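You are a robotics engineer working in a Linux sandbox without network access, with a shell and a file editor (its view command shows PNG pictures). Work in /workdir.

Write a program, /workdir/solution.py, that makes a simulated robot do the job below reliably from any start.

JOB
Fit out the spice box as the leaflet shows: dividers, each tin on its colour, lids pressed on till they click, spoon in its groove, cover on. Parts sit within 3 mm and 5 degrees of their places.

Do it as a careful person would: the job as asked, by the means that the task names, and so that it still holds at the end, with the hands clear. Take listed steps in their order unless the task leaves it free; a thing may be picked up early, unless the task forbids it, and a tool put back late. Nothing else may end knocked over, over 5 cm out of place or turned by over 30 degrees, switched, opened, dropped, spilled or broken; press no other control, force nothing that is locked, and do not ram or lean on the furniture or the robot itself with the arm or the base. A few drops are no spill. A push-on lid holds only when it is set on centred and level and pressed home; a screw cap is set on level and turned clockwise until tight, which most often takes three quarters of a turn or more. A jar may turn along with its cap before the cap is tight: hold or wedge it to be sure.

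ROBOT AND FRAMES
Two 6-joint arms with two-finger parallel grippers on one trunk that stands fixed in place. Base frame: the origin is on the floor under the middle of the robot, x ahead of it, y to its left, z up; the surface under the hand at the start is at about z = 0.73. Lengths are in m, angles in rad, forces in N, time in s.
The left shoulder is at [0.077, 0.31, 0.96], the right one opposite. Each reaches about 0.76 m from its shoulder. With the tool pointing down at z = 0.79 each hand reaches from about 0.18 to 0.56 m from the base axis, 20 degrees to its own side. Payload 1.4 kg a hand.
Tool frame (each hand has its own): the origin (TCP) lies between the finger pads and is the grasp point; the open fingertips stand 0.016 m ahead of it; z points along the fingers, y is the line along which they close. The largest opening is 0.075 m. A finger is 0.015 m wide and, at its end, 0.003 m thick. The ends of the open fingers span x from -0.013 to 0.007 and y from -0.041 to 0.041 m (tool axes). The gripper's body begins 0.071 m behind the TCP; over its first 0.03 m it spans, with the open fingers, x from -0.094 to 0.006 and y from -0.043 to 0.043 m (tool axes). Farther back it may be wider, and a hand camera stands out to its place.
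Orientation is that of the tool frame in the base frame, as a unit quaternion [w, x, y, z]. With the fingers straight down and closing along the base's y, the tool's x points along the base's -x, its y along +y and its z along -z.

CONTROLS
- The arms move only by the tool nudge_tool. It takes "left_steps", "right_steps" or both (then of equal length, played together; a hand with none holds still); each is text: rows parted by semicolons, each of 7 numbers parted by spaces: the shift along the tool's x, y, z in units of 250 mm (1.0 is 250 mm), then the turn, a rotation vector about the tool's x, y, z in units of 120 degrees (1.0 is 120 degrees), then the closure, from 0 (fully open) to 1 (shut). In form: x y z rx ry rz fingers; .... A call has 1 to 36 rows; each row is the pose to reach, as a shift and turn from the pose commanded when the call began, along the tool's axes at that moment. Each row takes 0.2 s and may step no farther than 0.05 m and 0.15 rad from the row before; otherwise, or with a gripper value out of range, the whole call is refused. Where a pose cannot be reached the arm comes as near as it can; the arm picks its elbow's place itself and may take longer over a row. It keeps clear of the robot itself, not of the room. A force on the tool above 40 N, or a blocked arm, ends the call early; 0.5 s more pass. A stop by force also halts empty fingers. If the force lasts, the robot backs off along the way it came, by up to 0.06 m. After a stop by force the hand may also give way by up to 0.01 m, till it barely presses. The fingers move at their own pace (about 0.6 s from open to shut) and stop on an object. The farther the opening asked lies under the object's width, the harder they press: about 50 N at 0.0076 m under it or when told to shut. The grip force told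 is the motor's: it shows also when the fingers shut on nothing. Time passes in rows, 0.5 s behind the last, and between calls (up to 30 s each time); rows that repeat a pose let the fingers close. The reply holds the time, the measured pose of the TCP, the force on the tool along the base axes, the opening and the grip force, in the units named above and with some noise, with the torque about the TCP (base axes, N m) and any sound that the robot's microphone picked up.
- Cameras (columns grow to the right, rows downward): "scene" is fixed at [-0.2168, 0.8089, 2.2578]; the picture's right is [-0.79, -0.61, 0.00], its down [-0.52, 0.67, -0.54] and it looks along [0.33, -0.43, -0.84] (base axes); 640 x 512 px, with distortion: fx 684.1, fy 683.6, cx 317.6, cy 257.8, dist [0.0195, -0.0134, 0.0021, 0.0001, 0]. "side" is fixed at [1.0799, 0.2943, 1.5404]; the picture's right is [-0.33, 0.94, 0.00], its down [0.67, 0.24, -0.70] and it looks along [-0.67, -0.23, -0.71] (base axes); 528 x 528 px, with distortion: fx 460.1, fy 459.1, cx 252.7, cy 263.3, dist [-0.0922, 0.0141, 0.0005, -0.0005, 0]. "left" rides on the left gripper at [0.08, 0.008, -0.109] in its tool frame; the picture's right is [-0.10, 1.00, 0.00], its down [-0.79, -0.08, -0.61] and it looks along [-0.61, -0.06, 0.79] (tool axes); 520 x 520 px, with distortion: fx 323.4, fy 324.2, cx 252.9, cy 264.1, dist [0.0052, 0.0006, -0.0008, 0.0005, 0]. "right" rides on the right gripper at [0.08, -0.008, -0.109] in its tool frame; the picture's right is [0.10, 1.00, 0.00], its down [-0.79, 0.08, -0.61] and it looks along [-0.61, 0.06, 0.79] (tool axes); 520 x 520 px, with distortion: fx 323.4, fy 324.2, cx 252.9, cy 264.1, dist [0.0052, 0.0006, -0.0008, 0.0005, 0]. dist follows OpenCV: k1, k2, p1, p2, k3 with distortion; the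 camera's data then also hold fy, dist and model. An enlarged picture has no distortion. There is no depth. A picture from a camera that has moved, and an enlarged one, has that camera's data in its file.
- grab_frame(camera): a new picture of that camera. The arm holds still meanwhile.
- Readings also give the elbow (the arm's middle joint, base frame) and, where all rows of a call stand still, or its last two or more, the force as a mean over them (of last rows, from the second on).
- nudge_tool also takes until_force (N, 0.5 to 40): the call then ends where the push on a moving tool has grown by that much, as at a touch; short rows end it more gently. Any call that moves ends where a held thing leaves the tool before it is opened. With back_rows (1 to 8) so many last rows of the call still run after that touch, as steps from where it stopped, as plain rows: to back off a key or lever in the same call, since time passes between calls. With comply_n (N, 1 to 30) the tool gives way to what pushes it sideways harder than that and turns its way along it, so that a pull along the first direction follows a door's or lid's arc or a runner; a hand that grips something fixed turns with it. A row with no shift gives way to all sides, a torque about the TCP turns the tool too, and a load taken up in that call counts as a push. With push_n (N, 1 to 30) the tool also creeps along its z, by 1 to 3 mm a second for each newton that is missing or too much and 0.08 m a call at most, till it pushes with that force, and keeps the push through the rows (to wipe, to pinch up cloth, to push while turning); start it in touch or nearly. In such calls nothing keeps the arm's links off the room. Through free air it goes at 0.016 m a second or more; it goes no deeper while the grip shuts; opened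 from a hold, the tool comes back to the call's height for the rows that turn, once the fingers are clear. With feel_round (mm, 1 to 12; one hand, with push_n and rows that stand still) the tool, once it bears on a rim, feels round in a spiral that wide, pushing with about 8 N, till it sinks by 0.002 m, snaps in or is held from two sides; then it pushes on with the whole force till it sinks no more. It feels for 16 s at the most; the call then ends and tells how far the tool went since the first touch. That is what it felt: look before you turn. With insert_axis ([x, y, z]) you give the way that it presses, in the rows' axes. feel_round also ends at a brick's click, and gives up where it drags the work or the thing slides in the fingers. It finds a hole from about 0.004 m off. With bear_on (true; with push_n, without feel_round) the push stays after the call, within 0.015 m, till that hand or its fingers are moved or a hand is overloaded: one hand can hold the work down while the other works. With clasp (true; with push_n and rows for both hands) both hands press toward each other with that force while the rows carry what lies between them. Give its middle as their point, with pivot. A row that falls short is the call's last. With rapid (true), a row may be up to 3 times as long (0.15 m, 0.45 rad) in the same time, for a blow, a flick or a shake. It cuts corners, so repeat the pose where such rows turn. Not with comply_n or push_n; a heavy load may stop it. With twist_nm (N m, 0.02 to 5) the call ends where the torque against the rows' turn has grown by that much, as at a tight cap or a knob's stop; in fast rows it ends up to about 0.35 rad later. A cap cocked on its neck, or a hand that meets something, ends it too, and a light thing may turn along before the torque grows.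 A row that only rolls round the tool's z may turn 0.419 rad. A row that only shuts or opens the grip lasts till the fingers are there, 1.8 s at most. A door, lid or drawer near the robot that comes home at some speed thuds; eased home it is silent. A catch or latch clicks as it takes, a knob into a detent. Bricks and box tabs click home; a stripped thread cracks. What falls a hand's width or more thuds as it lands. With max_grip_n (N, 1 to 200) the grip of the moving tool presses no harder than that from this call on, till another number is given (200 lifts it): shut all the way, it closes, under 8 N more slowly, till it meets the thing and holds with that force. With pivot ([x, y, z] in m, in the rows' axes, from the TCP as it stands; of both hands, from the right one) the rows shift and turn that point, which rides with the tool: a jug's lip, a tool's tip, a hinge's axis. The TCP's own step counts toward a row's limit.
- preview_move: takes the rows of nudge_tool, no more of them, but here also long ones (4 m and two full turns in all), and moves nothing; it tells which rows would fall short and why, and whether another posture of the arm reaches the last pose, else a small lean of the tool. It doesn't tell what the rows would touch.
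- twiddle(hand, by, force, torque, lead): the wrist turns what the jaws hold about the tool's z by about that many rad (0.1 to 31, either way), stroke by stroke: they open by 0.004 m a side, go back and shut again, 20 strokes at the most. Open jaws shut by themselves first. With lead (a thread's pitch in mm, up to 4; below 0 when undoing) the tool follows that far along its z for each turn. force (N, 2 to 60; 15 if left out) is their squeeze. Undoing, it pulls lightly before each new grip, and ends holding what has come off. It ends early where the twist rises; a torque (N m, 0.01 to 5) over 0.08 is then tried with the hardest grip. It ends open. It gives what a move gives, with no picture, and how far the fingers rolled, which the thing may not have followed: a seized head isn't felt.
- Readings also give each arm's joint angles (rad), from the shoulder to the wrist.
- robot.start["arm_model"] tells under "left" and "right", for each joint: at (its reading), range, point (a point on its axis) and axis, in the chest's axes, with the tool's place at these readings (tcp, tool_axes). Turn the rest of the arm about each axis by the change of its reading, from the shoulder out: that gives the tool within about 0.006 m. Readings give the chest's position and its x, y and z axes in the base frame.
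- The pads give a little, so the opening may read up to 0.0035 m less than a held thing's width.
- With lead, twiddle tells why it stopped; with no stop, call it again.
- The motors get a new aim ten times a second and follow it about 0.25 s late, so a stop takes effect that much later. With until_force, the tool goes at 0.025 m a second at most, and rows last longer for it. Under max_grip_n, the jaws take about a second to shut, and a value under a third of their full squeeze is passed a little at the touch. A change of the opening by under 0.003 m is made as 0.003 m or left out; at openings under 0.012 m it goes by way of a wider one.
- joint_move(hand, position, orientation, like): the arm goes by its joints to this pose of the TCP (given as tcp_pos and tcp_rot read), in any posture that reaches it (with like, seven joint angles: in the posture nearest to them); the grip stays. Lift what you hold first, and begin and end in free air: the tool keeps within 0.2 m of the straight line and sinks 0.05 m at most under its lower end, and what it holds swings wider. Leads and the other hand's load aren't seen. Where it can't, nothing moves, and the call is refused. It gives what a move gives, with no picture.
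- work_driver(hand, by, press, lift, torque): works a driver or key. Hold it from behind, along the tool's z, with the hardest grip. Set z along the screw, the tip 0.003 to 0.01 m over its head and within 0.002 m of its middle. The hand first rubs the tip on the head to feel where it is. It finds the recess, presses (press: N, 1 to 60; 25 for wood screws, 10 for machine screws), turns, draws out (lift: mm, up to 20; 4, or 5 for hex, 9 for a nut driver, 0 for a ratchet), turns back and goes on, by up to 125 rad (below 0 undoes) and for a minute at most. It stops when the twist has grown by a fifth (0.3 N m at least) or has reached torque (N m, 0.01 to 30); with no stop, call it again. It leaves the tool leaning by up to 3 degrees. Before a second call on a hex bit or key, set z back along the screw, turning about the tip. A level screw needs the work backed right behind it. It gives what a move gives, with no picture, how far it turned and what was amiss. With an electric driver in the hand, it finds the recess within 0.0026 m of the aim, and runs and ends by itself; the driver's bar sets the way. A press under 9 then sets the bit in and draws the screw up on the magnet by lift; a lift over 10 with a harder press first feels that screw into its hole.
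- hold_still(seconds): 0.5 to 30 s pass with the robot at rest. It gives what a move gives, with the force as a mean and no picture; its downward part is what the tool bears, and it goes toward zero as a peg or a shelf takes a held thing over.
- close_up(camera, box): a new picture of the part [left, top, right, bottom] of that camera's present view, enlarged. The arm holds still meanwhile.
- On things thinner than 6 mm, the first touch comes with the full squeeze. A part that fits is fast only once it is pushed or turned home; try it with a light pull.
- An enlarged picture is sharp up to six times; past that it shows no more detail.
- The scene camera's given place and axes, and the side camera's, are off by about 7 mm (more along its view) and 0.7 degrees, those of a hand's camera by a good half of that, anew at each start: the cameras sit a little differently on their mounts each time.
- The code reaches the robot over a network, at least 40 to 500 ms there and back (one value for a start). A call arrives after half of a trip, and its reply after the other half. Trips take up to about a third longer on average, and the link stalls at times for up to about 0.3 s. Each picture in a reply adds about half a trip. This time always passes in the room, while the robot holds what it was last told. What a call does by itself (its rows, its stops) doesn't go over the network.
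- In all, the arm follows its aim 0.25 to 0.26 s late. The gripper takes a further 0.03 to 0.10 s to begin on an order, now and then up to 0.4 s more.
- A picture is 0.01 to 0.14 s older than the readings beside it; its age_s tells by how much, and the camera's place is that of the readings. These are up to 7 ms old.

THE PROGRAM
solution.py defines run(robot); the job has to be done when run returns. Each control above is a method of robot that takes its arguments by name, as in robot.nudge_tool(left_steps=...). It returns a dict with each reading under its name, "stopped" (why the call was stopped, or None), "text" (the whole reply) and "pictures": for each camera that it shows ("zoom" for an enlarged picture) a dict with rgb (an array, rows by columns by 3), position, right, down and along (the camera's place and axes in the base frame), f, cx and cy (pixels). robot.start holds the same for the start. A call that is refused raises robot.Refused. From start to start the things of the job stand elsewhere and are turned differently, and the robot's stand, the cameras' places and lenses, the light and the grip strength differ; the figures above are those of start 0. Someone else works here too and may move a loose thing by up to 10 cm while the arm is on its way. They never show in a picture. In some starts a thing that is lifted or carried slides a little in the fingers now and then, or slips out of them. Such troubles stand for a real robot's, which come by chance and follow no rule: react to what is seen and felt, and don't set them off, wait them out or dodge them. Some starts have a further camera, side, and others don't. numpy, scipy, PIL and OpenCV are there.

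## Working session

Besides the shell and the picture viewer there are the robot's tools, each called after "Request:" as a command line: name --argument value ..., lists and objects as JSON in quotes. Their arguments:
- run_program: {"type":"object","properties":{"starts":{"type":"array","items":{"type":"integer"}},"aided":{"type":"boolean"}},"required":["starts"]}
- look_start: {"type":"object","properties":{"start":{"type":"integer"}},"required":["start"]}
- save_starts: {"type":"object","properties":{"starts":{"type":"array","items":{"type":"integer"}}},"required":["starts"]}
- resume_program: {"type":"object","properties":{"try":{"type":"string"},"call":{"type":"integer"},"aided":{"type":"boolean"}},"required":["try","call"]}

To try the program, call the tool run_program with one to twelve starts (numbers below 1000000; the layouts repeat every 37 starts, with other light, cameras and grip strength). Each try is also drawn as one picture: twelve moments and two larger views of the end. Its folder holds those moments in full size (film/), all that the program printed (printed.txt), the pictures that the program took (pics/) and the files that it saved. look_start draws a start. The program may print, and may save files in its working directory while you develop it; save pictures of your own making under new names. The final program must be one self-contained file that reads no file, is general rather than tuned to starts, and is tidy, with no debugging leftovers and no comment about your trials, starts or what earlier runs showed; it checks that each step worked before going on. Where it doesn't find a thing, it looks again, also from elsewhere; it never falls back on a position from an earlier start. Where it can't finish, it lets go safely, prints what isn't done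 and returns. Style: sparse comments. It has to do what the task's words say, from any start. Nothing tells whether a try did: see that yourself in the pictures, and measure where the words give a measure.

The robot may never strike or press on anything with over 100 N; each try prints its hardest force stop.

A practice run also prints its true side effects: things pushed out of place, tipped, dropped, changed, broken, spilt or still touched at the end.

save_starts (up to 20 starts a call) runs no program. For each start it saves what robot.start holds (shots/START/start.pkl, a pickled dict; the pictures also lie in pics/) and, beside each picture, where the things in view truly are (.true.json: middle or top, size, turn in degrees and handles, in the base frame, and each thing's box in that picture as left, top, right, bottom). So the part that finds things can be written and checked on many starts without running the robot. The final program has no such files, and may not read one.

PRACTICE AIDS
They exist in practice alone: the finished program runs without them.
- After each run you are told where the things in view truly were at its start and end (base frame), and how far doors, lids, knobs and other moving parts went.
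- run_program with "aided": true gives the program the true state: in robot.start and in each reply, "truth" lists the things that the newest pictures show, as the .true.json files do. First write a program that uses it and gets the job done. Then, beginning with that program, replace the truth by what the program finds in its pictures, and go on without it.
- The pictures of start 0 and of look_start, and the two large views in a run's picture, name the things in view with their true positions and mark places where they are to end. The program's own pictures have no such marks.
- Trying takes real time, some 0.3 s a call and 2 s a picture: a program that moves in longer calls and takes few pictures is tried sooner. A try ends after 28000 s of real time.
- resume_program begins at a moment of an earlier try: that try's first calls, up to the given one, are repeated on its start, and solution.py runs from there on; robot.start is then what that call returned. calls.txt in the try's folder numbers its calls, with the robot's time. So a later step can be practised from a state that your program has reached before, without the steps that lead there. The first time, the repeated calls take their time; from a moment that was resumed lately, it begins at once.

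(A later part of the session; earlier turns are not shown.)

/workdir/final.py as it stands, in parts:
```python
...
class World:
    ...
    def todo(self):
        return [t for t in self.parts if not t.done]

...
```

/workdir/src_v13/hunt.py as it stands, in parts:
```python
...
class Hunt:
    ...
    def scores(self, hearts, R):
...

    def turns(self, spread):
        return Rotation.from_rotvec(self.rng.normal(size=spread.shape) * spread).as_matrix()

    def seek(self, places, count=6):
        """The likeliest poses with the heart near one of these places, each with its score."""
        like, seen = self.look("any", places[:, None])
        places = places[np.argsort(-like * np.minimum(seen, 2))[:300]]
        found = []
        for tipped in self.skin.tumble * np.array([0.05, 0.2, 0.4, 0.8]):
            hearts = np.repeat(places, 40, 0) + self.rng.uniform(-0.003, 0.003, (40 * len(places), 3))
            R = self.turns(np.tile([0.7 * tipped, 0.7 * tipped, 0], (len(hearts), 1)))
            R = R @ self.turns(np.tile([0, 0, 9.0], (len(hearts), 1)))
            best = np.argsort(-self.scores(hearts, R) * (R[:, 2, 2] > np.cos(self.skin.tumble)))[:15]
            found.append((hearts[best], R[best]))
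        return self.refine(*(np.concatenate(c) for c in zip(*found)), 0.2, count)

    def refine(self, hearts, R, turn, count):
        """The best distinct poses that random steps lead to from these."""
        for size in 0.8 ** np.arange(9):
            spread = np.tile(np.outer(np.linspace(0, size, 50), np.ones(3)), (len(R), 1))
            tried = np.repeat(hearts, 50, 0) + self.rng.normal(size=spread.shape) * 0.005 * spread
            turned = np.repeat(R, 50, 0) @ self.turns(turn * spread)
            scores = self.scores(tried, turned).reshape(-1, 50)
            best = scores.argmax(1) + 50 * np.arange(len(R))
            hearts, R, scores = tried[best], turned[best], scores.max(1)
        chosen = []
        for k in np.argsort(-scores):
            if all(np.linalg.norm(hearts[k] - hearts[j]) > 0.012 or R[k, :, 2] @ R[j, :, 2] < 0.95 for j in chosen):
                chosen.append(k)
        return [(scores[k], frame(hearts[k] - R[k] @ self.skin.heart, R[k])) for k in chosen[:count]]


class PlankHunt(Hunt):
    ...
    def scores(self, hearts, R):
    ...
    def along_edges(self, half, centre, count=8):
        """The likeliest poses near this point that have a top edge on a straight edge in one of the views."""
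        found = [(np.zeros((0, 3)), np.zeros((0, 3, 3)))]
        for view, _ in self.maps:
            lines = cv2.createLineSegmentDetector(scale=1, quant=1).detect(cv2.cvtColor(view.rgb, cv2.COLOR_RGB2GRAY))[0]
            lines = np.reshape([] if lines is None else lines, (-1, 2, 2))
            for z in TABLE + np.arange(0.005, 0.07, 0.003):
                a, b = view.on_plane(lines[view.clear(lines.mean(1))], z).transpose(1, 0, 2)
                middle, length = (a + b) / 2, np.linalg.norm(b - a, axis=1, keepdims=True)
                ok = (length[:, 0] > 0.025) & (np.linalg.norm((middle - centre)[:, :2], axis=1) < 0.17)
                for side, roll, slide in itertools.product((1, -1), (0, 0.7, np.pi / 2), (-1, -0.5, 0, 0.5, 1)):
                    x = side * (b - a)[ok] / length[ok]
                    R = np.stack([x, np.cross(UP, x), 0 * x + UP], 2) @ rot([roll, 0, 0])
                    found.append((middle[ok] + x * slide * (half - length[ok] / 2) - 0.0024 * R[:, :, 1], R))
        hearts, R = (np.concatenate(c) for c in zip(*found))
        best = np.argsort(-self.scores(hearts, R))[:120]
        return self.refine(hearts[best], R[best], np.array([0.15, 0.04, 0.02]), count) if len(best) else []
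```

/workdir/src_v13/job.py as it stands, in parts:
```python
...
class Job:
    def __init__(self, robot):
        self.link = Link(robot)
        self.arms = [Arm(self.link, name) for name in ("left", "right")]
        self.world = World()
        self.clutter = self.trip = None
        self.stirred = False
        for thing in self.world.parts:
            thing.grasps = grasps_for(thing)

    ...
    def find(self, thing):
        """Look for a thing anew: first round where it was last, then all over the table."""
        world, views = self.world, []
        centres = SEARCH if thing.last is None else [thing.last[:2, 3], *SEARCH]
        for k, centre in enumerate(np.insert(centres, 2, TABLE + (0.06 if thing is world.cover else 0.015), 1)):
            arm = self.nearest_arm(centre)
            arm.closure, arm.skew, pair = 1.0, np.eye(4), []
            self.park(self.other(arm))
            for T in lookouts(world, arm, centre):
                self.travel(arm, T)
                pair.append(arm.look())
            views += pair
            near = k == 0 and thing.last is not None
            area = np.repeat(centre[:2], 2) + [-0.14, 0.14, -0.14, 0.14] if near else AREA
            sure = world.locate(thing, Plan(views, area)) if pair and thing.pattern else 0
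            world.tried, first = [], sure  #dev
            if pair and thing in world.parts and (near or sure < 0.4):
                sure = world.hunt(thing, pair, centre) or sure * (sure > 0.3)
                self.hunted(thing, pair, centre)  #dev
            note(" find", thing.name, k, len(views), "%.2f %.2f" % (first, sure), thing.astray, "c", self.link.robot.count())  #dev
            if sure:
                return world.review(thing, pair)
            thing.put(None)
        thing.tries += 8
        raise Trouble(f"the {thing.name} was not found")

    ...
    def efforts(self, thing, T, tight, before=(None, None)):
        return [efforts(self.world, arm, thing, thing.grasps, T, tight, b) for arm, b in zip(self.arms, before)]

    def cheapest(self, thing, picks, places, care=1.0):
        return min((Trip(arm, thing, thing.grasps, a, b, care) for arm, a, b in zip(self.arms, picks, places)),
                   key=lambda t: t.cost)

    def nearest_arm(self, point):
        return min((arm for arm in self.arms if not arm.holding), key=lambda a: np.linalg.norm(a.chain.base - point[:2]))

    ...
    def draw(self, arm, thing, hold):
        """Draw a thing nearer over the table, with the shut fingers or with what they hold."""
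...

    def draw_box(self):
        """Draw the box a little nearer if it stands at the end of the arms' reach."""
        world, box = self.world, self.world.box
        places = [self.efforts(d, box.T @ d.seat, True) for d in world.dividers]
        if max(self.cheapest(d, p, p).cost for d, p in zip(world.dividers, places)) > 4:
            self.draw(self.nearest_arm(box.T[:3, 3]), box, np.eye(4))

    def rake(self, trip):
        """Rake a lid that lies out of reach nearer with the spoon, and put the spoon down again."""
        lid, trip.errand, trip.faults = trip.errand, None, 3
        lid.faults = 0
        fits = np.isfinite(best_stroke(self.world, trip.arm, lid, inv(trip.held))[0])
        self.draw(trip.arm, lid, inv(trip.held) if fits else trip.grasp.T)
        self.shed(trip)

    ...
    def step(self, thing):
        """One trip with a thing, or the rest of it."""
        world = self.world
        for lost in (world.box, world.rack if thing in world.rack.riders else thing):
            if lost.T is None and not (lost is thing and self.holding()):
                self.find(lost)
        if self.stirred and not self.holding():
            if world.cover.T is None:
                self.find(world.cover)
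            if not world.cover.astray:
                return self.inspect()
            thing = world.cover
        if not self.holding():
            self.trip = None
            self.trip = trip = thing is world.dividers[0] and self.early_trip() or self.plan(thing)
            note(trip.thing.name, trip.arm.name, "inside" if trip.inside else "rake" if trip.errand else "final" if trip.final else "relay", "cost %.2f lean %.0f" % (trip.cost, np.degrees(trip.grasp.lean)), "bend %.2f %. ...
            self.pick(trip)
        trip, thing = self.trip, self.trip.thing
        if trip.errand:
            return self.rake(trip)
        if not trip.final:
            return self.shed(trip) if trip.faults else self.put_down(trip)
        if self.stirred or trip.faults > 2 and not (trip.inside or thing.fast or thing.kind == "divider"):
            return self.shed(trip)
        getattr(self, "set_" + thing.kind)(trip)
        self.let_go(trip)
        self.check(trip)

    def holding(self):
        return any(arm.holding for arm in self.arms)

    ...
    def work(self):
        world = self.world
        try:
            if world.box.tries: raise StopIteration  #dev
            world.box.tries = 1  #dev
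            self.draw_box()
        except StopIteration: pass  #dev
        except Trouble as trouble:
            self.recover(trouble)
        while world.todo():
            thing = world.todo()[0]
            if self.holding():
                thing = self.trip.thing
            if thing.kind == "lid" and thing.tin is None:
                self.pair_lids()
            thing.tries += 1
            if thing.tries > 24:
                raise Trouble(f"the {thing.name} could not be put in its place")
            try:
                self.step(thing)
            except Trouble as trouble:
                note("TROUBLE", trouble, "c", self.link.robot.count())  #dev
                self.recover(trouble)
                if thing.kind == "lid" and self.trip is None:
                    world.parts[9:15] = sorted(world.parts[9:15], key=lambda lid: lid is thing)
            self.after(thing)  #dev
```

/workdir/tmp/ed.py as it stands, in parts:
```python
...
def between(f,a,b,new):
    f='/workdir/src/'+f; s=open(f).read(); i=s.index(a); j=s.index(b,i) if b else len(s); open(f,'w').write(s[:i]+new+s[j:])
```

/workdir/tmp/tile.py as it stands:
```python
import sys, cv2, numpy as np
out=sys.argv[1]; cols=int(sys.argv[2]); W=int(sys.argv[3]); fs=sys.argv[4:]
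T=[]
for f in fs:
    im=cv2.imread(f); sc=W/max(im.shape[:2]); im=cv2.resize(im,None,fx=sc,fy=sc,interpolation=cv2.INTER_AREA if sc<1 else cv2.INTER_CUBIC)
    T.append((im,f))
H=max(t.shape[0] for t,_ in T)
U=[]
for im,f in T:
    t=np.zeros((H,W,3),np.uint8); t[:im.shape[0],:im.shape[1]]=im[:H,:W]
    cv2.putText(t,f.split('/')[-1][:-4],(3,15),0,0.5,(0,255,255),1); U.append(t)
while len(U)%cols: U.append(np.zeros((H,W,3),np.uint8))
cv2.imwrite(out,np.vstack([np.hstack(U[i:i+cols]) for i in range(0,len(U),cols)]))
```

View /workdir/runs/074_start190/film.png

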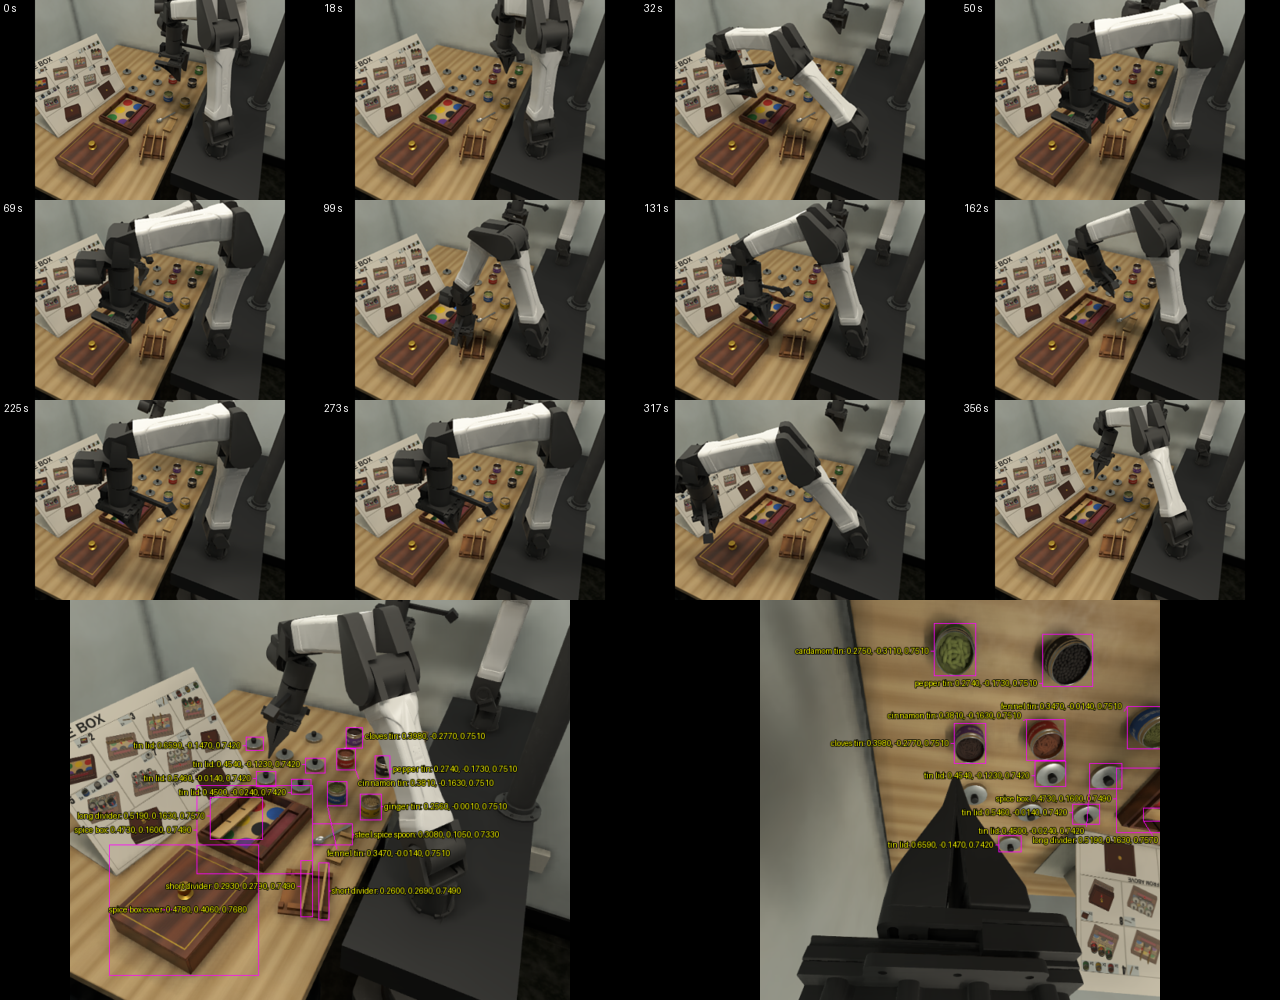

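```bash
cd /workdir && sed -n 41,67p runs/074_start190/calls.txt | tr '\n' ';'; ls runs/074_start190/pics | grep png | tr '\n' ' '; cat src/find.py | sed -n 1,110p; cat src/main.py; sed -n '/^class View/,$p' src/core.py
```

```text
41 73.3 s nudge_tool;42 93.8 s nudge_tool;43 94.0 s grab_frame;44 98.7 s nudge_tool;45 98.9 s grab_frame;46 100.3 s nudge_tool;47 102.0 s nudge_tool;48 105.5 s nudge_tool;49 106.8 s nudge_tool;50 107.7 s joint_move;51 111.1 s nudge_tool;52 111.3 s grab_frame;53 115.5 s nudge_tool;54 115.7 s grab_frame;55 130.7 s nudge_tool;56 130.8 s grab_frame;57 133.6 s nudge_tool;58 133.8 s grab_frame;59 145.3 s nudge_tool;60 145.5 s grab_frame;61 149.5 s nudge_tool;62 149.7 s grab_frame;63 162.2 s nudge_tool;64 162.4 s grab_frame;65 167.1 s nudge_tool;66 167.2 s grab_frame;67 183.1 s nudge_tool;000_left.png 000_right.png 000_scene.png 000_side.png 001_left.png 002_right.png 006_left.png 008_left.png 011_left.png 013_left.png 016_left.png 018_left.png 021_left.png 023_left.png 026_left.png 030_right.png 032_right.png 035_right.png 037_right.png 040_right.png 043_right.png 045_right.png 048_right.png 051_right.png 055_left.png 057_left.png 067_left.png 069_left.png 072_left.png 074_left.png 077_left.png 079_left.png 082_left.png 084_left.png 087_left.png 089_left.png 094_right.png 096_right.png 099_right.png 101_right.png 104_right.png 106_right.png 109_right.png 111_right.png 116_left.png 118_left.png 121_left.png 123_left.png 125_left.png 128_left.png 130_left.png 133_left.png 135_left.png 138_left.png from shapes import *  #dev

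AREA = (0.12, 0.86, -0.52, 0.62)


def patch(x0, x1, y0, y1, step):
    return lattice((x0, y0), (x1, y1), step)


def disc(r1, step, r0=0.0):
    P = patch(-r1, r1, -r1, r1, step)
    return P[(np.hypot(*P.T) <= r1 * 1.01) & (np.hypot(*P.T) >= r0)]


class Plan:
    """Views laid onto level planes and averaged, where patterns of materials can be sought."""

    def __init__(self, views, area=AREA, cell=0.004, edge=0.19):
        self.views, self.cell, self.edge = views, cell, int(edge / cell) + 1
        xs, ys = (np.arange(a - self.edge * cell, b + self.edge * cell, cell) for a, b in (area[:2], area[2:]))
        self.xy = np.stack(np.meshgrid(xs, ys, indexing="ij"), -1)
        self.planes, self.layers = {}, {}

    def plane(self, view, height, radius=0):
        """The cells that a view sees at this height, their pixels and their weights."""
        P = np.insert(self.xy.reshape(-1, 2), 2, TABLE + height, 1)
        level = unit(view.T[:3, 3] - P) * [1, 1, 0]
        X = apply(inv(view.T), P + radius * unit(level))
        uv = view.pixels(X)
        cells = np.flatnonzero(view.clear(uv) & (X[:, 2] > 0.03))
        weight = np.clip(0.4 / np.linalg.norm(X[cells], axis=1), 0, 1) ** 2
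        if radius:
            weight *= np.clip(3 * np.linalg.norm(level[cells], axis=1) - 0.6, 0, 1)
        return cells.astype(np.int32), (np.rint(uv[cells]) @ [1, view.w]).astype(np.int32), weight.astype(np.float32)

    def layer(self, material, z):
        """How like the material things look at height z; at (z, r), on the near side of an upright drum."""
        if z not in self.planes:
            self.planes[z] = [self.plane(view, *np.atleast_1d(z)) for view in self.views]
        if (material, z) not in self.layers:
            total, seen = (np.full(self.xy.size // 2, prior, np.float32) for prior in (0.015, 0.05))
            for view, (cells, pixels, weight) in zip(self.views, self.planes[z]):
                total[cells] += weight * likeness(view, material, pixels)
                seen[cells] += weight
            self.layers[material, z] = (total / seen).reshape(self.xy.shape[:2])
        return self.layers[material, z]

    def scores(self, pattern, yaw=0.0):
        b, (n, m) = self.edge, self.xy.shape[:2]
        score = np.ones((n - 2 * b, m - 2 * b), np.float32)
        for material, z, points, weight in pattern:
            layer, total = self.layer(material, z), np.zeros_like(score)
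            for i, j in np.rint(points @ rot(UP * yaw)[:2, :2].T / self.cell).astype(int):
                total += layer[b + i:n - b + i, b + j:m - b + j]
            score *= (total / len(points) * 0.95 + 0.05) ** weight
        return score

    def clutter(self):
        """The places where the table shows something other than its wood, or cannot be seen."""
        return self.xy[self.layer("bare", 0.0) < 0.5]

    def seek(self, pattern, yaws=(0.0,), count=1, apart=0.04, taken=None):
        """The best places for a pattern, as (score, x, y, yaw); taken(xy) tells which are ruled out."""
        stack = np.array([self.scores(pattern, yaw) for yaw in yaws])
        best, turn, found = stack.max(0), stack.argmax(0), []
        xy = self.xy[self.edge:-self.edge, self.edge:-self.edge]
        if taken:
            best[taken(xy.reshape(-1, 2)).reshape(best.shape)] = -9
        for _ in range(count):
            at = np.unravel_index(np.argmax(best), best.shape)
            found.append((float(best[at]), *xy[at], yaws[turn[at]]))
            best[np.linalg.norm(xy - xy[at], axis=2) < apart] = -9
        return found


def bars(half, ys, step=0.008):
    return np.vstack([patch(-half, half, y, y, step) for y in ys])


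def border(x, y, step):
    return np.vstack([bars(x, (-y, y), step), bars(y, (-x, x), step)[:, ::-1]])


BOX_PATTERN = ([(colour, FLOOR, disc(0.014, 0.014) + at, 0.08) for colour, at in SPOTS.items()]
               + [("felt", 0.028, bars(0.05, (-0.085, -0.073), 0.012), 0.25),
                  ("brown", 0.034, border(0.093, 0.0815, 0.015) - [0, 0.0185], 0.27)])
FRAME_PATTERN = [("felt", 0.028, bars(0.05, (-0.085, -0.073), 0.012), 0.35),
                 ("brown", 0.034, border(0.093, 0.0815, 0.015) - [0, 0.0185], 0.4),
                 ("table", 0.03, border(0.125, 0.113, 0.03) - [0, 0.0185], 0.25)]
LID_PATTERN = [("steel", 0.008, disc(0.02, 0.004, 0.014), 0.5), ("knob", 0.018, disc(0.004, 0.004), 0.3),
               ("table", 0.008, disc(0.04, 0.008, 0.033), 0.2)]
RACK_PATTERN = [("brown", 0.008, bars(0.048, [-0.017]), 0.25), ("brown", 0.008, bars(0.048, [0.017]), 0.25),
                ("table", 0.028, bars(0.048, (-0.034, 0, 0.034)), 0.2), ("table", 0.008, border(0.072, 0.068, 0.016), 0.3)]
COVER_PATTERN = [("brown", 0.051, border(0.094, 0.082, 0.024), 0.4), ("brass", 0.064, disc(0.006, 0.004), 0.3),
                 ("table", 0.051, border(0.108, 0.098, 0.024), 0.3)]
SPOON_PATTERN = [("steel", 0.008, patch(-0.048, 0.02, 0, 0, 0.004), 0.3), ("steel", 0.008, disc(0.007, 0.004) + [0.038, 0], 0.3),
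                 ("table", 0.008, patch(-0.048, 0.016, 0.014, 0.014, 0.008), 0.2),
                 ("table", 0.008, patch(-0.048, 0.016, -0.014, -0.014, 0.008), 0.2)]
LEAFLET_PATTERN = [("paper", 0.012, patch(0.007, 0.007, -0.2, 0.2, 0.016), 0.3),
                   ("paper", 0.05, np.array([[0.029, y] for y in (-0.195, -0.17, -0.03, 0.025, 0.17, 0.195)]), 0.3),
                   ("table", 0.0, patch(-0.008, -0.008, -0.2, 0.2, 0.016), 0.2),
                   ("table", 0.012, np.array([[x, y] for x in (0, 0.016) for y in (-0.23, 0.23)]), 0.2)]


def tin_pattern(colour):
    return [(FILLINGS[colour], 0.035, disc(0.012, 0.004), 0.4), (colour, (0.019, 0.0237), disc(0.004, 0.004), 0.4),
            ("table", 0.035, disc(0.048, 0.008, 0.04), 0.2)]
from job import *  #dev


def run(robot):
    job = Job(robot)
    try:
        job.survey()
        job.work()
    except Exception as trouble:
        print(f"Stopped: {trouble}.")
    finally:
        job.leave()
    left = [thing.name for thing in job.world.todo()]
    print("Not done: " + ", ".join(left) + "." if left else "The spice box is fitted out and covered.")
class View:
    """A picture with its lens and the camera's pose T in the base frame."""

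    def __init__(self, pic):
        self.rgb = np.asarray(pic["rgb"])
        self.img = self.rgb.astype(np.float32)
        self.h, self.w = self.rgb.shape[:2]
        self.f = np.array([pic["f"], pic.get("fy", pic["f"])], float)
        self.c = np.array([pic["cx"], pic["cy"]], float)
        self.dist = np.array(pic.get("dist", np.zeros(5)), float)
        axes = np.column_stack([pic["right"], pic["down"], pic["along"]])
        self.told = frame(pic["position"], orthonormal(axes))
        self.T = self.told
        self.blocked = np.zeros((self.h, self.w), np.uint8)
        self.tones = None

    def pixels(self, Pc):
        """Pixels of points given in the camera's frame."""
        xy = Pc[..., :2] / np.maximum(Pc[..., 2:], 1e-4)
        if self.dist.any():
            k1, k2, p1, p2, k3 = self.dist
            x, y = xy[..., 0], xy[..., 1]
            r2 = np.minimum(x * x + y * y, 2.0)
            s = 1 + r2 * (k1 + r2 * (k2 + r2 * k3))
            xy = np.stack([x * s + 2 * p1 * x * y + p2 * (r2 + 2 * x * x),
                           y * s + p1 * (r2 + 2 * y * y) + 2 * p2 * x * y], -1)
        return xy * self.f + self.c

    def project(self, P):
        return self.pixels(apply(inv(self.T), P))

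    def bearings(self, uv):
        uv = np.asarray(uv, float)
        xy = (uv - self.c) / self.f
        for _ in range(6 if self.dist.any() else 0):
            xy = xy + (uv - self.pixels(np.concatenate([xy, np.ones_like(xy[..., :1])], -1))) / self.f
        return np.concatenate([xy, np.ones_like(xy[..., :1])], -1)

    def on_plane(self, uv, z):
        d = self.bearings(uv) @ self.T[:3, :3].T
        return self.T[:3, 3] + d * (z - self.T[2, 3]) / np.minimum(d[..., 2:], -1e-3)

    def clear(self, uv):
        """Which pixels lie in the picture and not behind the gripper."""
        u, v = np.clip(uv[..., 0], 0, self.w - 1).astype(int), np.clip(uv[..., 1], 0, self.h - 1).astype(int)
        return (u > 1) & (u < self.w - 3) & (v > 1) & (v < self.h - 3) & (self.blocked[v, u] == 0)

    def block(self, P, margin):
        """Mark the hull of these points as hidden."""
        P = apply(inv(self.T), P)
        P = P[P[:, 2] > 0.03 * np.hypot(P[:, 0], P[:, 1])]
        if len(P):
            hull = cv2.convexHull((P[:, :2] / P[:, 2:] * self.f + self.c).astype(np.int32))
            cv2.fillConvexPoly(self.blocked, hull, 1)
            cv2.polylines(self.blocked, [hull], True, 1, int(self.f[0] * margin))

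    def sample(self, uv, img=None):
        img = self.img if img is None else img
        uv = np.asarray(uv, np.float32)
        n = uv.size // 2
        grid = np.zeros((max(1, -(-n // 1024)) * 1024, 2), np.float32)
        grid[:n] = uv.reshape(-1, 2)
        out = cv2.remap(img, grid.reshape(-1, 1024, 2), None, cv2.INTER_LINEAR, borderMode=cv2.BORDER_REPLICATE)
        return out.reshape((-1,) + img.shape[2:])[:n].reshape(uv.shape[:-1] + img.shape[2:])
```

```bash
cd /workdir && P=runs/074_start190/pics; ./py tmp/tile.py tmp/a.png 4 480 $P/055_left.png $P/057_left.png $P/067_left.png $P/069_left.png $P/082_left.png $P/084_left.png $P/087_left.png $P/089_left.png; grep -n "did not end\|MemoryError\|Killed" -r runs/*/printed.txt | head; cat py; cat tmp/rp.py | head -60
```

```text
#!/bin/bash
cd /workdir; PYTHONPATH=$PYTHONPATH:/workdir:/workdir/src exec python "$@"
"""replay a recorded run offline from a checkpoint: J=replay('036_start21','s0',stop) ; then call J.work() inside `with until():`"""
import sys; sys.path.insert(0,'/workdir')
from devkit import *; from job import *; import devkit, json, contextlib
class Stop(BaseException): pass
def loadpic(f):
    p=json.load(open(f[:-4]+'.json')); p['rgb']=cv2.imread(f)[:,:,::-1].copy(); return p
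class Player:
    Refused=type('Refused',(Exception,),{})
    def __init__(s,d):
        s.L=pickle.load(open(d+'/log.pkl','rb')); s.d=d
        s.base=int([l for l in open(d+'/calls.txt') if l[0].isdigit()][-1].split()[0])-(len(s.L)-1)
        fs=sorted((f for f in glob.glob(d+'/pics/*.png') if '/000_' not in f),key=lambda f:int(os.path.basename(f).split('_')[0]))
        idx=[i for i,l in enumerate(s.L) if l[0] in('grab_frame','close_up')]; fs=fs[len(fs)-len(idx):]
        s.pic=dict(zip(idx,fs)); s.i=0; s.stop=1e9; s.start=s.L[0][2]; s.log=[('start',)]
    def count(s): return s.i+s.base
    def __getattr__(s,name):
        def f(**k):
            if s.count()>=s.stop or s.i+1>=len(s.L): raise Stop
            if s.L[s.i+1][0]=='hold_still' and name!='hold_still': s.i+=1
            s.i+=1; n,kk,r,_=s.L[s.i]
            if n!=name: print('diverged at',s.count(),n,name); raise Stop
            r=dict(r)
            if s.i in s.pic: r['pictures']={'zoom' if n=='close_up' else k['camera']:loadpic(s.pic[s.i])}
            return r
        return f
def replay(run,name=None,stop=1e9,start=None):
    """name: checkpoint name, or None for the run's beginning; start: use the latest checkpoint before this call"""
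    d=glob.glob(f'/workdir/runs/{run}*')[0]; P=Player(d); P.stop=stop
    os.makedirs('/workdir/tmp/rp',exist_ok=True); os.chdir('/workdir/tmp/rp'); [os.remove(f) for f in glob.glob('*')]
    Job.after=lambda *a:None
    if name is None and start is None:
        J=Job(P); return J
    found=[]
    for i,l in enumerate(P.L):
        if 'left_tcp_pos' in l[2] and os.path.exists(f'/workdir/ck/{key(l[2])}.pkl'):
            J,n,nm=pickle.load(open(f'/workdir/ck/{key(l[2])}.pkl','rb'))
            if nm==name or name is None and n<=start: found.append((J,n))
    J,n=found[-1]; P.i=n-P.base; J.link.robot=P
    for a in J.arms:
        if a.lens is None: a.lens=1
    devkit.refresh(J); return J
@contextlib.contextmanager
def until():
    try: yield
    except Stop: pass
def notes(): print(open('notes.txt').read())
```

View /workdir/tmp/a.png

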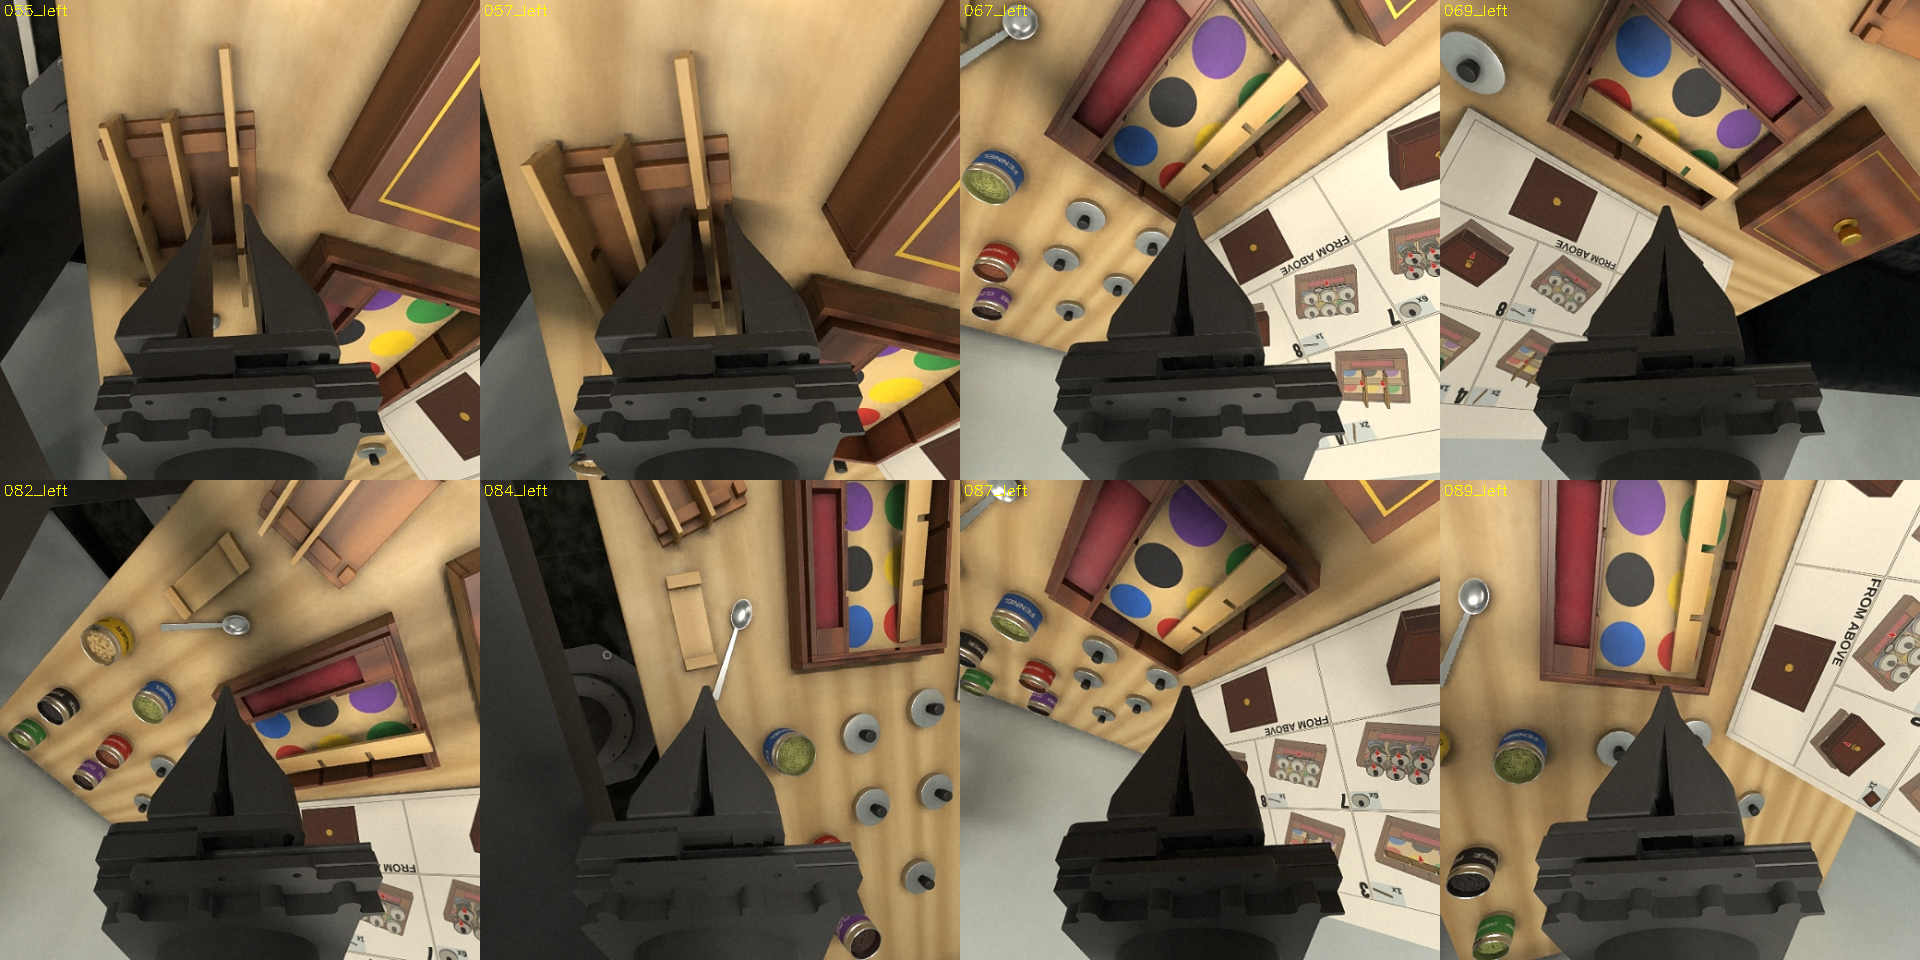

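View /workdir/runs/074_start196/film.png

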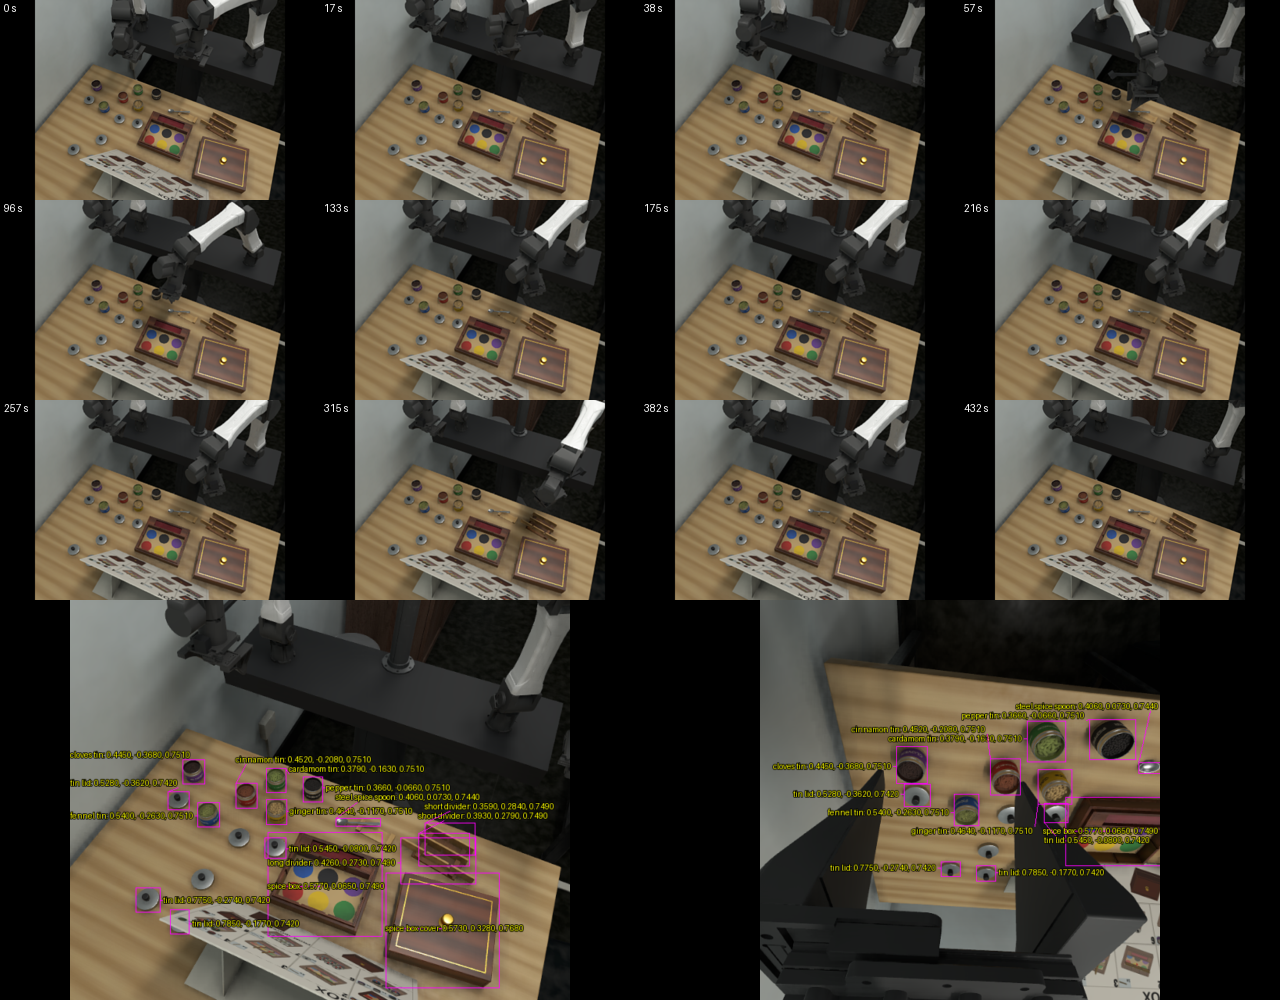

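```bash
cd /workdir && cat > tmp/e85.py <<'EOF'
from tmp.ed import *
between('job.py','    def draw_box(self):','    def rake(self','''    def box_too_far(self):
        """Whether the empty box stands at the end of the arms' reach or, once drawn nearer, still beyond it."""
        world, box = self.world, self.world.box
        if box.riders or box.tries > 3:
            return False
        places = [self.efforts(d, box.T @ d.seat, True) for d in world.dividers]
        cost = max(self.cheapest(d, p, p).cost for d, p in zip(world.dividers, places))
        return cost > (1e6 if self.drawn else 4)

    def draw_box(self):
        box = self.world.box
        box.tries += 1
        self.draw(self.nearest_arm(box.T[:3, 3]), box, np.eye(4))
        self.drawn = True

''')
sub('job.py','        self.stirred = False\n        for thing in self.world.parts','        self.stirred = self.drawn = False\n        for thing in self.world.parts')
sub('job.py','''            thing = world.cover
        if not self.holding():
            self.trip = None
''','''            thing = world.cover
        if not self.holding():
            self.trip = None
        if thing is world.dividers[0] and self.box_too_far():
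            return self.draw_box()
        if not self.holding():
''')
between('job.py','''        try:
            if world.box.tries: raise''','        while world.todo():','')
sub('job.py','''            views += pair
''','''            views += pair if thing.pattern else []
''')
sub('hunt.py','''    def turns(self, spread):''','''    def rate(self, hearts, R):
        """The scores of many poses, a few at a time to spare memory."""
        parts = len(R) // 1000 + 1
        return np.concatenate([self.scores(*part) for part in zip(np.array_split(hearts, parts), np.array_split(R, parts))])

    def turns(self, spread):''')
sub('hunt.py','np.argsort(-self.scores(hearts, R) * (R','np.argsort(-self.rate(hearts, R) * (R')
sub('hunt.py','scores = self.scores(tried, turned)','scores = self.rate(tried, turned)')
sub('hunt.py','np.argsort(-self.scores(hearts, R))[:120]','np.argsort(-self.rate(hearts, R))[:120]')
EOF
./py tmp/e85.py && sed -n '/def step/,/def holding/p;/def work/,$p' src/job.py | grep -v "#dev" && ls -d runs/06*/hunt.pkl | wc -l && sed -i "s/('06\[45\]\*','divider')/('06[0-6]*','divider')/; s/if n>1: break/if n>0: break/" tmp/mem.py && timeout 200 ./py tmp/mem.py
```

```text
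    def step(self, thing):
        """One trip with a thing, or the rest of it."""
        world = self.world
        for lost in (world.box, world.rack if thing in world.rack.riders else thing):
            if lost.T is None and not (lost is thing and self.holding()):
                self.find(lost)
        if self.stirred and not self.holding():
            if world.cover.T is None:
                self.find(world.cover)
            if not world.cover.astray:
                return self.inspect()
            thing = world.cover
        if not self.holding():
            self.trip = None
        if thing is world.dividers[0] and self.box_too_far():
            return self.draw_box()
        if not self.holding():
            self.trip = trip = thing is world.dividers[0] and self.early_trip() or self.plan(thing)
            self.pick(trip)
        trip, thing = self.trip, self.trip.thing
        if trip.errand:
            return self.rake(trip)
        if not trip.final:
            return self.shed(trip) if trip.faults else self.put_down(trip)
        if self.stirred or trip.faults > 2 and not (trip.inside or thing.fast or thing.kind == "divider"):
            return self.shed(trip)
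        getattr(self, "set_" + thing.kind)(trip)
        self.let_go(trip)
        self.check(trip)

    def holding(self):
    def work(self):
        world = self.world
        while world.todo():
            thing = world.todo()[0]
            if self.holding():
                thing = self.trip.thing
            if thing.kind == "lid" and thing.tin is None:
                self.pair_lids()
            thing.tries += 1
            if thing.tries > 24:
                raise Trouble(f"the {thing.name} could not be put in its place")
            try:
                self.step(thing)
            except Trouble as trouble:
                self.recover(trouble)
                if thing.kind == "lid" and self.trip is None:
                    world.parts[9:15] = sorted(world.parts[9:15], key=lambda lid: lid is thing)
30
base 97
072_start182 58 lid hunt peak +25 MB rss 148
 locate peak +33 MB
072_start182 64 lid hunt peak +25 MB rss 160
066_start10 55 divider hunt peak +34 MB rss 189
066_start10 70 divider hunt peak +34 MB rss 202
069_start171 310 tin hunt peak +27 MB rss 202
 locate peak +32 MB
069_start178 140 tin hunt peak +27 MB rss 209
```

```bash
cd /workdir && ./py - <<'EOF'
from tmp.ed import *
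sub('job.py','        return cost > (1e6 if self.drawn else 4)\n','        return cost > 4 and not (self.drawn and np.isfinite(cost))\n')
EOF
./py build.py; cp pipeline.py solution.py; (while sleep 10; do ps -eo rss,cmd | grep -v grep | grep python | sort -rn | head -3 | awk '{printf "%d ",$1/1024} END{print ""}'; done > tmp/rss.log 2>&1 & echo $! > tmp/rss.pid)
```

```text
2756 lines; longest 129
```

Request:
run_program --starts '[190,196]'

```text
start 190: the program ran to its end; ended at 1449 s after 815 calls; force stops 0; side effects: none; picture: runs/075_start190/film.png
truly, at the start (base frame, m): spice box middle [0.473, 0.16, 0.749], turned -96.0 degrees; long divider middle [0.325, 0.288, 0.749], turned -73.0 degrees; short divider middle [0.292, 0.279, 0.749], turned -73.0 degrees; short divider middle [0.26, 0.269, 0.749], turned -73.0 degrees; cardamom tin middle [0.275, -0.311, 0.751], turned -150.0 degrees; ginger tin middle [0.256, -0.001, 0.751], turned 146.0 degrees; cinnamon tin middle [0.381, -0.163, 0.751], turned 91.0 degrees; cloves tin middle [0.398, -0.277, 0.751], turned 118.0 degrees; pepper tin middle [0.274, -0.173, 0.751], turned -116.0 degrees; fennel tin middle [0.347, -0.014, 0.751], turned -60.0 degrees; steel spice spoon middle [0.308, 0.105, 0.733], turned 60.0 degrees; spice box cover middle [0.478, 0.406, 0.768], turned -95.0 degrees; tin lid middle [0.454, -0.123, 0.742], turned -155.0 degrees; tin lid middle [0.659, -0.147, 0.742], turned -122.0 degrees; tin lid middle [0.45, -0.024, 0.742], turned -48.0 degrees; tin lid middle [0.546, -0.014, 0.742], turned 87.0 degrees
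truly, at the end (base frame, m): spice box middle [0.473, 0.16, 0.749], turned -96.0 degrees; long divider middle [0.491, 0.158, 0.753], turned -96.0 degrees; short divider middle [0.488, 0.129, 0.753], turned -6.0 degrees; short divider middle [0.494, 0.188, 0.753], turned -6.0 degrees; cardamom tin middle [0.528, 0.214, 0.761], turned 54.0 degrees; ginger tin middle [0.522, 0.154, 0.761], turned -146.0 degrees; cinnamon tin middle [0.515, 0.095, 0.761], turned 110.0 degrees; cloves tin middle [0.468, 0.22, 0.761], turned 159.0 degrees; pepper tin middle [0.462, 0.161, 0.761], turned -92.0 degrees; fennel tin middle [0.455, 0.102, 0.761], turned -64.0 degrees; steel spice spoon middle [0.413, 0.167, 0.763], turned -96.0 degrees; spice box cover middle [0.472, 0.161, 0.798], turned -96.0 degrees; tin lid middle [0.528, 0.214, 0.787], turned -117.0 degrees; tin lid middle [0.462, 0.161, 0.787], turned -68.0 degrees; tin lid middle [0.468, 0.22, 0.787], turned -9.0 degrees; tin lid middle [0.522, 0.154, 0.787], turned 80.0 degrees
S@41 d0@69 d1@100 d2@126 t3@176 t4@201 t5@245 t6@276 t7@312 t8@357 l9@401 l10@441 l11@480 l12@595 l13@662 l14@709 s15@748 l13@790 c16@813 left: []

start 196: the program ran to its end; ended at 1746 s after 873 calls; force stops 0; side effects: none; picture: runs/075_start196/film.png
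truly, at the start (base frame, m): spice box middle [0.548, 0.066, 0.749], turned -88.0 degrees; long divider middle [0.426, 0.273, 0.749], turned -100.0 degrees; short divider middle [0.393, 0.279, 0.749], turned -100.0 degrees; short divider middle [0.359, 0.284, 0.749], turned -100.0 degrees; cardamom tin middle [0.379, -0.163, 0.751], turned -88.0 degrees; ginger tin middle [0.464, -0.117, 0.751], turned 121.0 degrees; cinnamon tin middle [0.452, -0.208, 0.751], turned 39.0 degrees; cloves tin middle [0.445, -0.368, 0.751], turned -91.0 degrees; pepper tin middle [0.366, -0.066, 0.751], turned 1.0 degrees; fennel tin middle [0.54, -0.263, 0.751], turned -162.0 degrees; steel spice spoon middle [0.406, 0.073, 0.744], turned -76.0 degrees; spice box cover middle [0.573, 0.328, 0.768], turned -82.0 degrees; tin lid middle [0.545, -0.08, 0.742], turned -85.0 degrees; tin lid middle [0.785, -0.177, 0.742], turned -77.0 degrees; tin lid middle [0.528, -0.362, 0.742], turned -124.0 degrees; tin lid middle [0.775, -0.274, 0.742], turned 114.0 degrees
truly, at the end (base frame, m): spice box middle [0.514, 0.084, 0.749], turned -82.0 degrees; long divider middle [0.533, 0.087, 0.753], turned 98.0 degrees; short divider middle [0.537, 0.057, 0.753], turned -172.0 degrees; short divider middle [0.529, 0.116, 0.753], turned -172.0 degrees; cardamom tin middle [0.554, 0.15, 0.761], turned -51.0 degrees; ginger tin middle [0.562, 0.091, 0.761], turned 144.0 degrees; cinnamon tin middle [0.571, 0.031, 0.761], turned 77.0 degrees; cloves tin middle [0.495, 0.143, 0.761], turned -38.0 degrees; pepper tin middle [0.504, 0.083, 0.761], turned 22.0 degrees; fennel tin middle [0.511, 0.023, 0.761], turned -128.0 degrees; steel spice spoon middle [0.454, 0.076, 0.763], turned -82.0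 degrees; spice box cover middle [0.516, 0.084, 0.798], turned -82.0 degrees; tin lid middle [0.495, 0.143, 0.787], turned -137.0 degrees; tin lid middle [0.562, 0.091, 0.787], turned -5.0 degrees; tin lid middle [0.511, 0.023, 0.787], turned -71.0 degrees; tin lid middle [0.554, 0.15, 0.787], turned 154.0 degrees
S@41 d0@86 d1@114 d2@143 t3@183 t4@225 t5@266 t6@300 t7@326 t8@375 l9@423 l10@467 l11@520 l12@559 l13@712 l14@794 s15@845 c16@871 left: []
```

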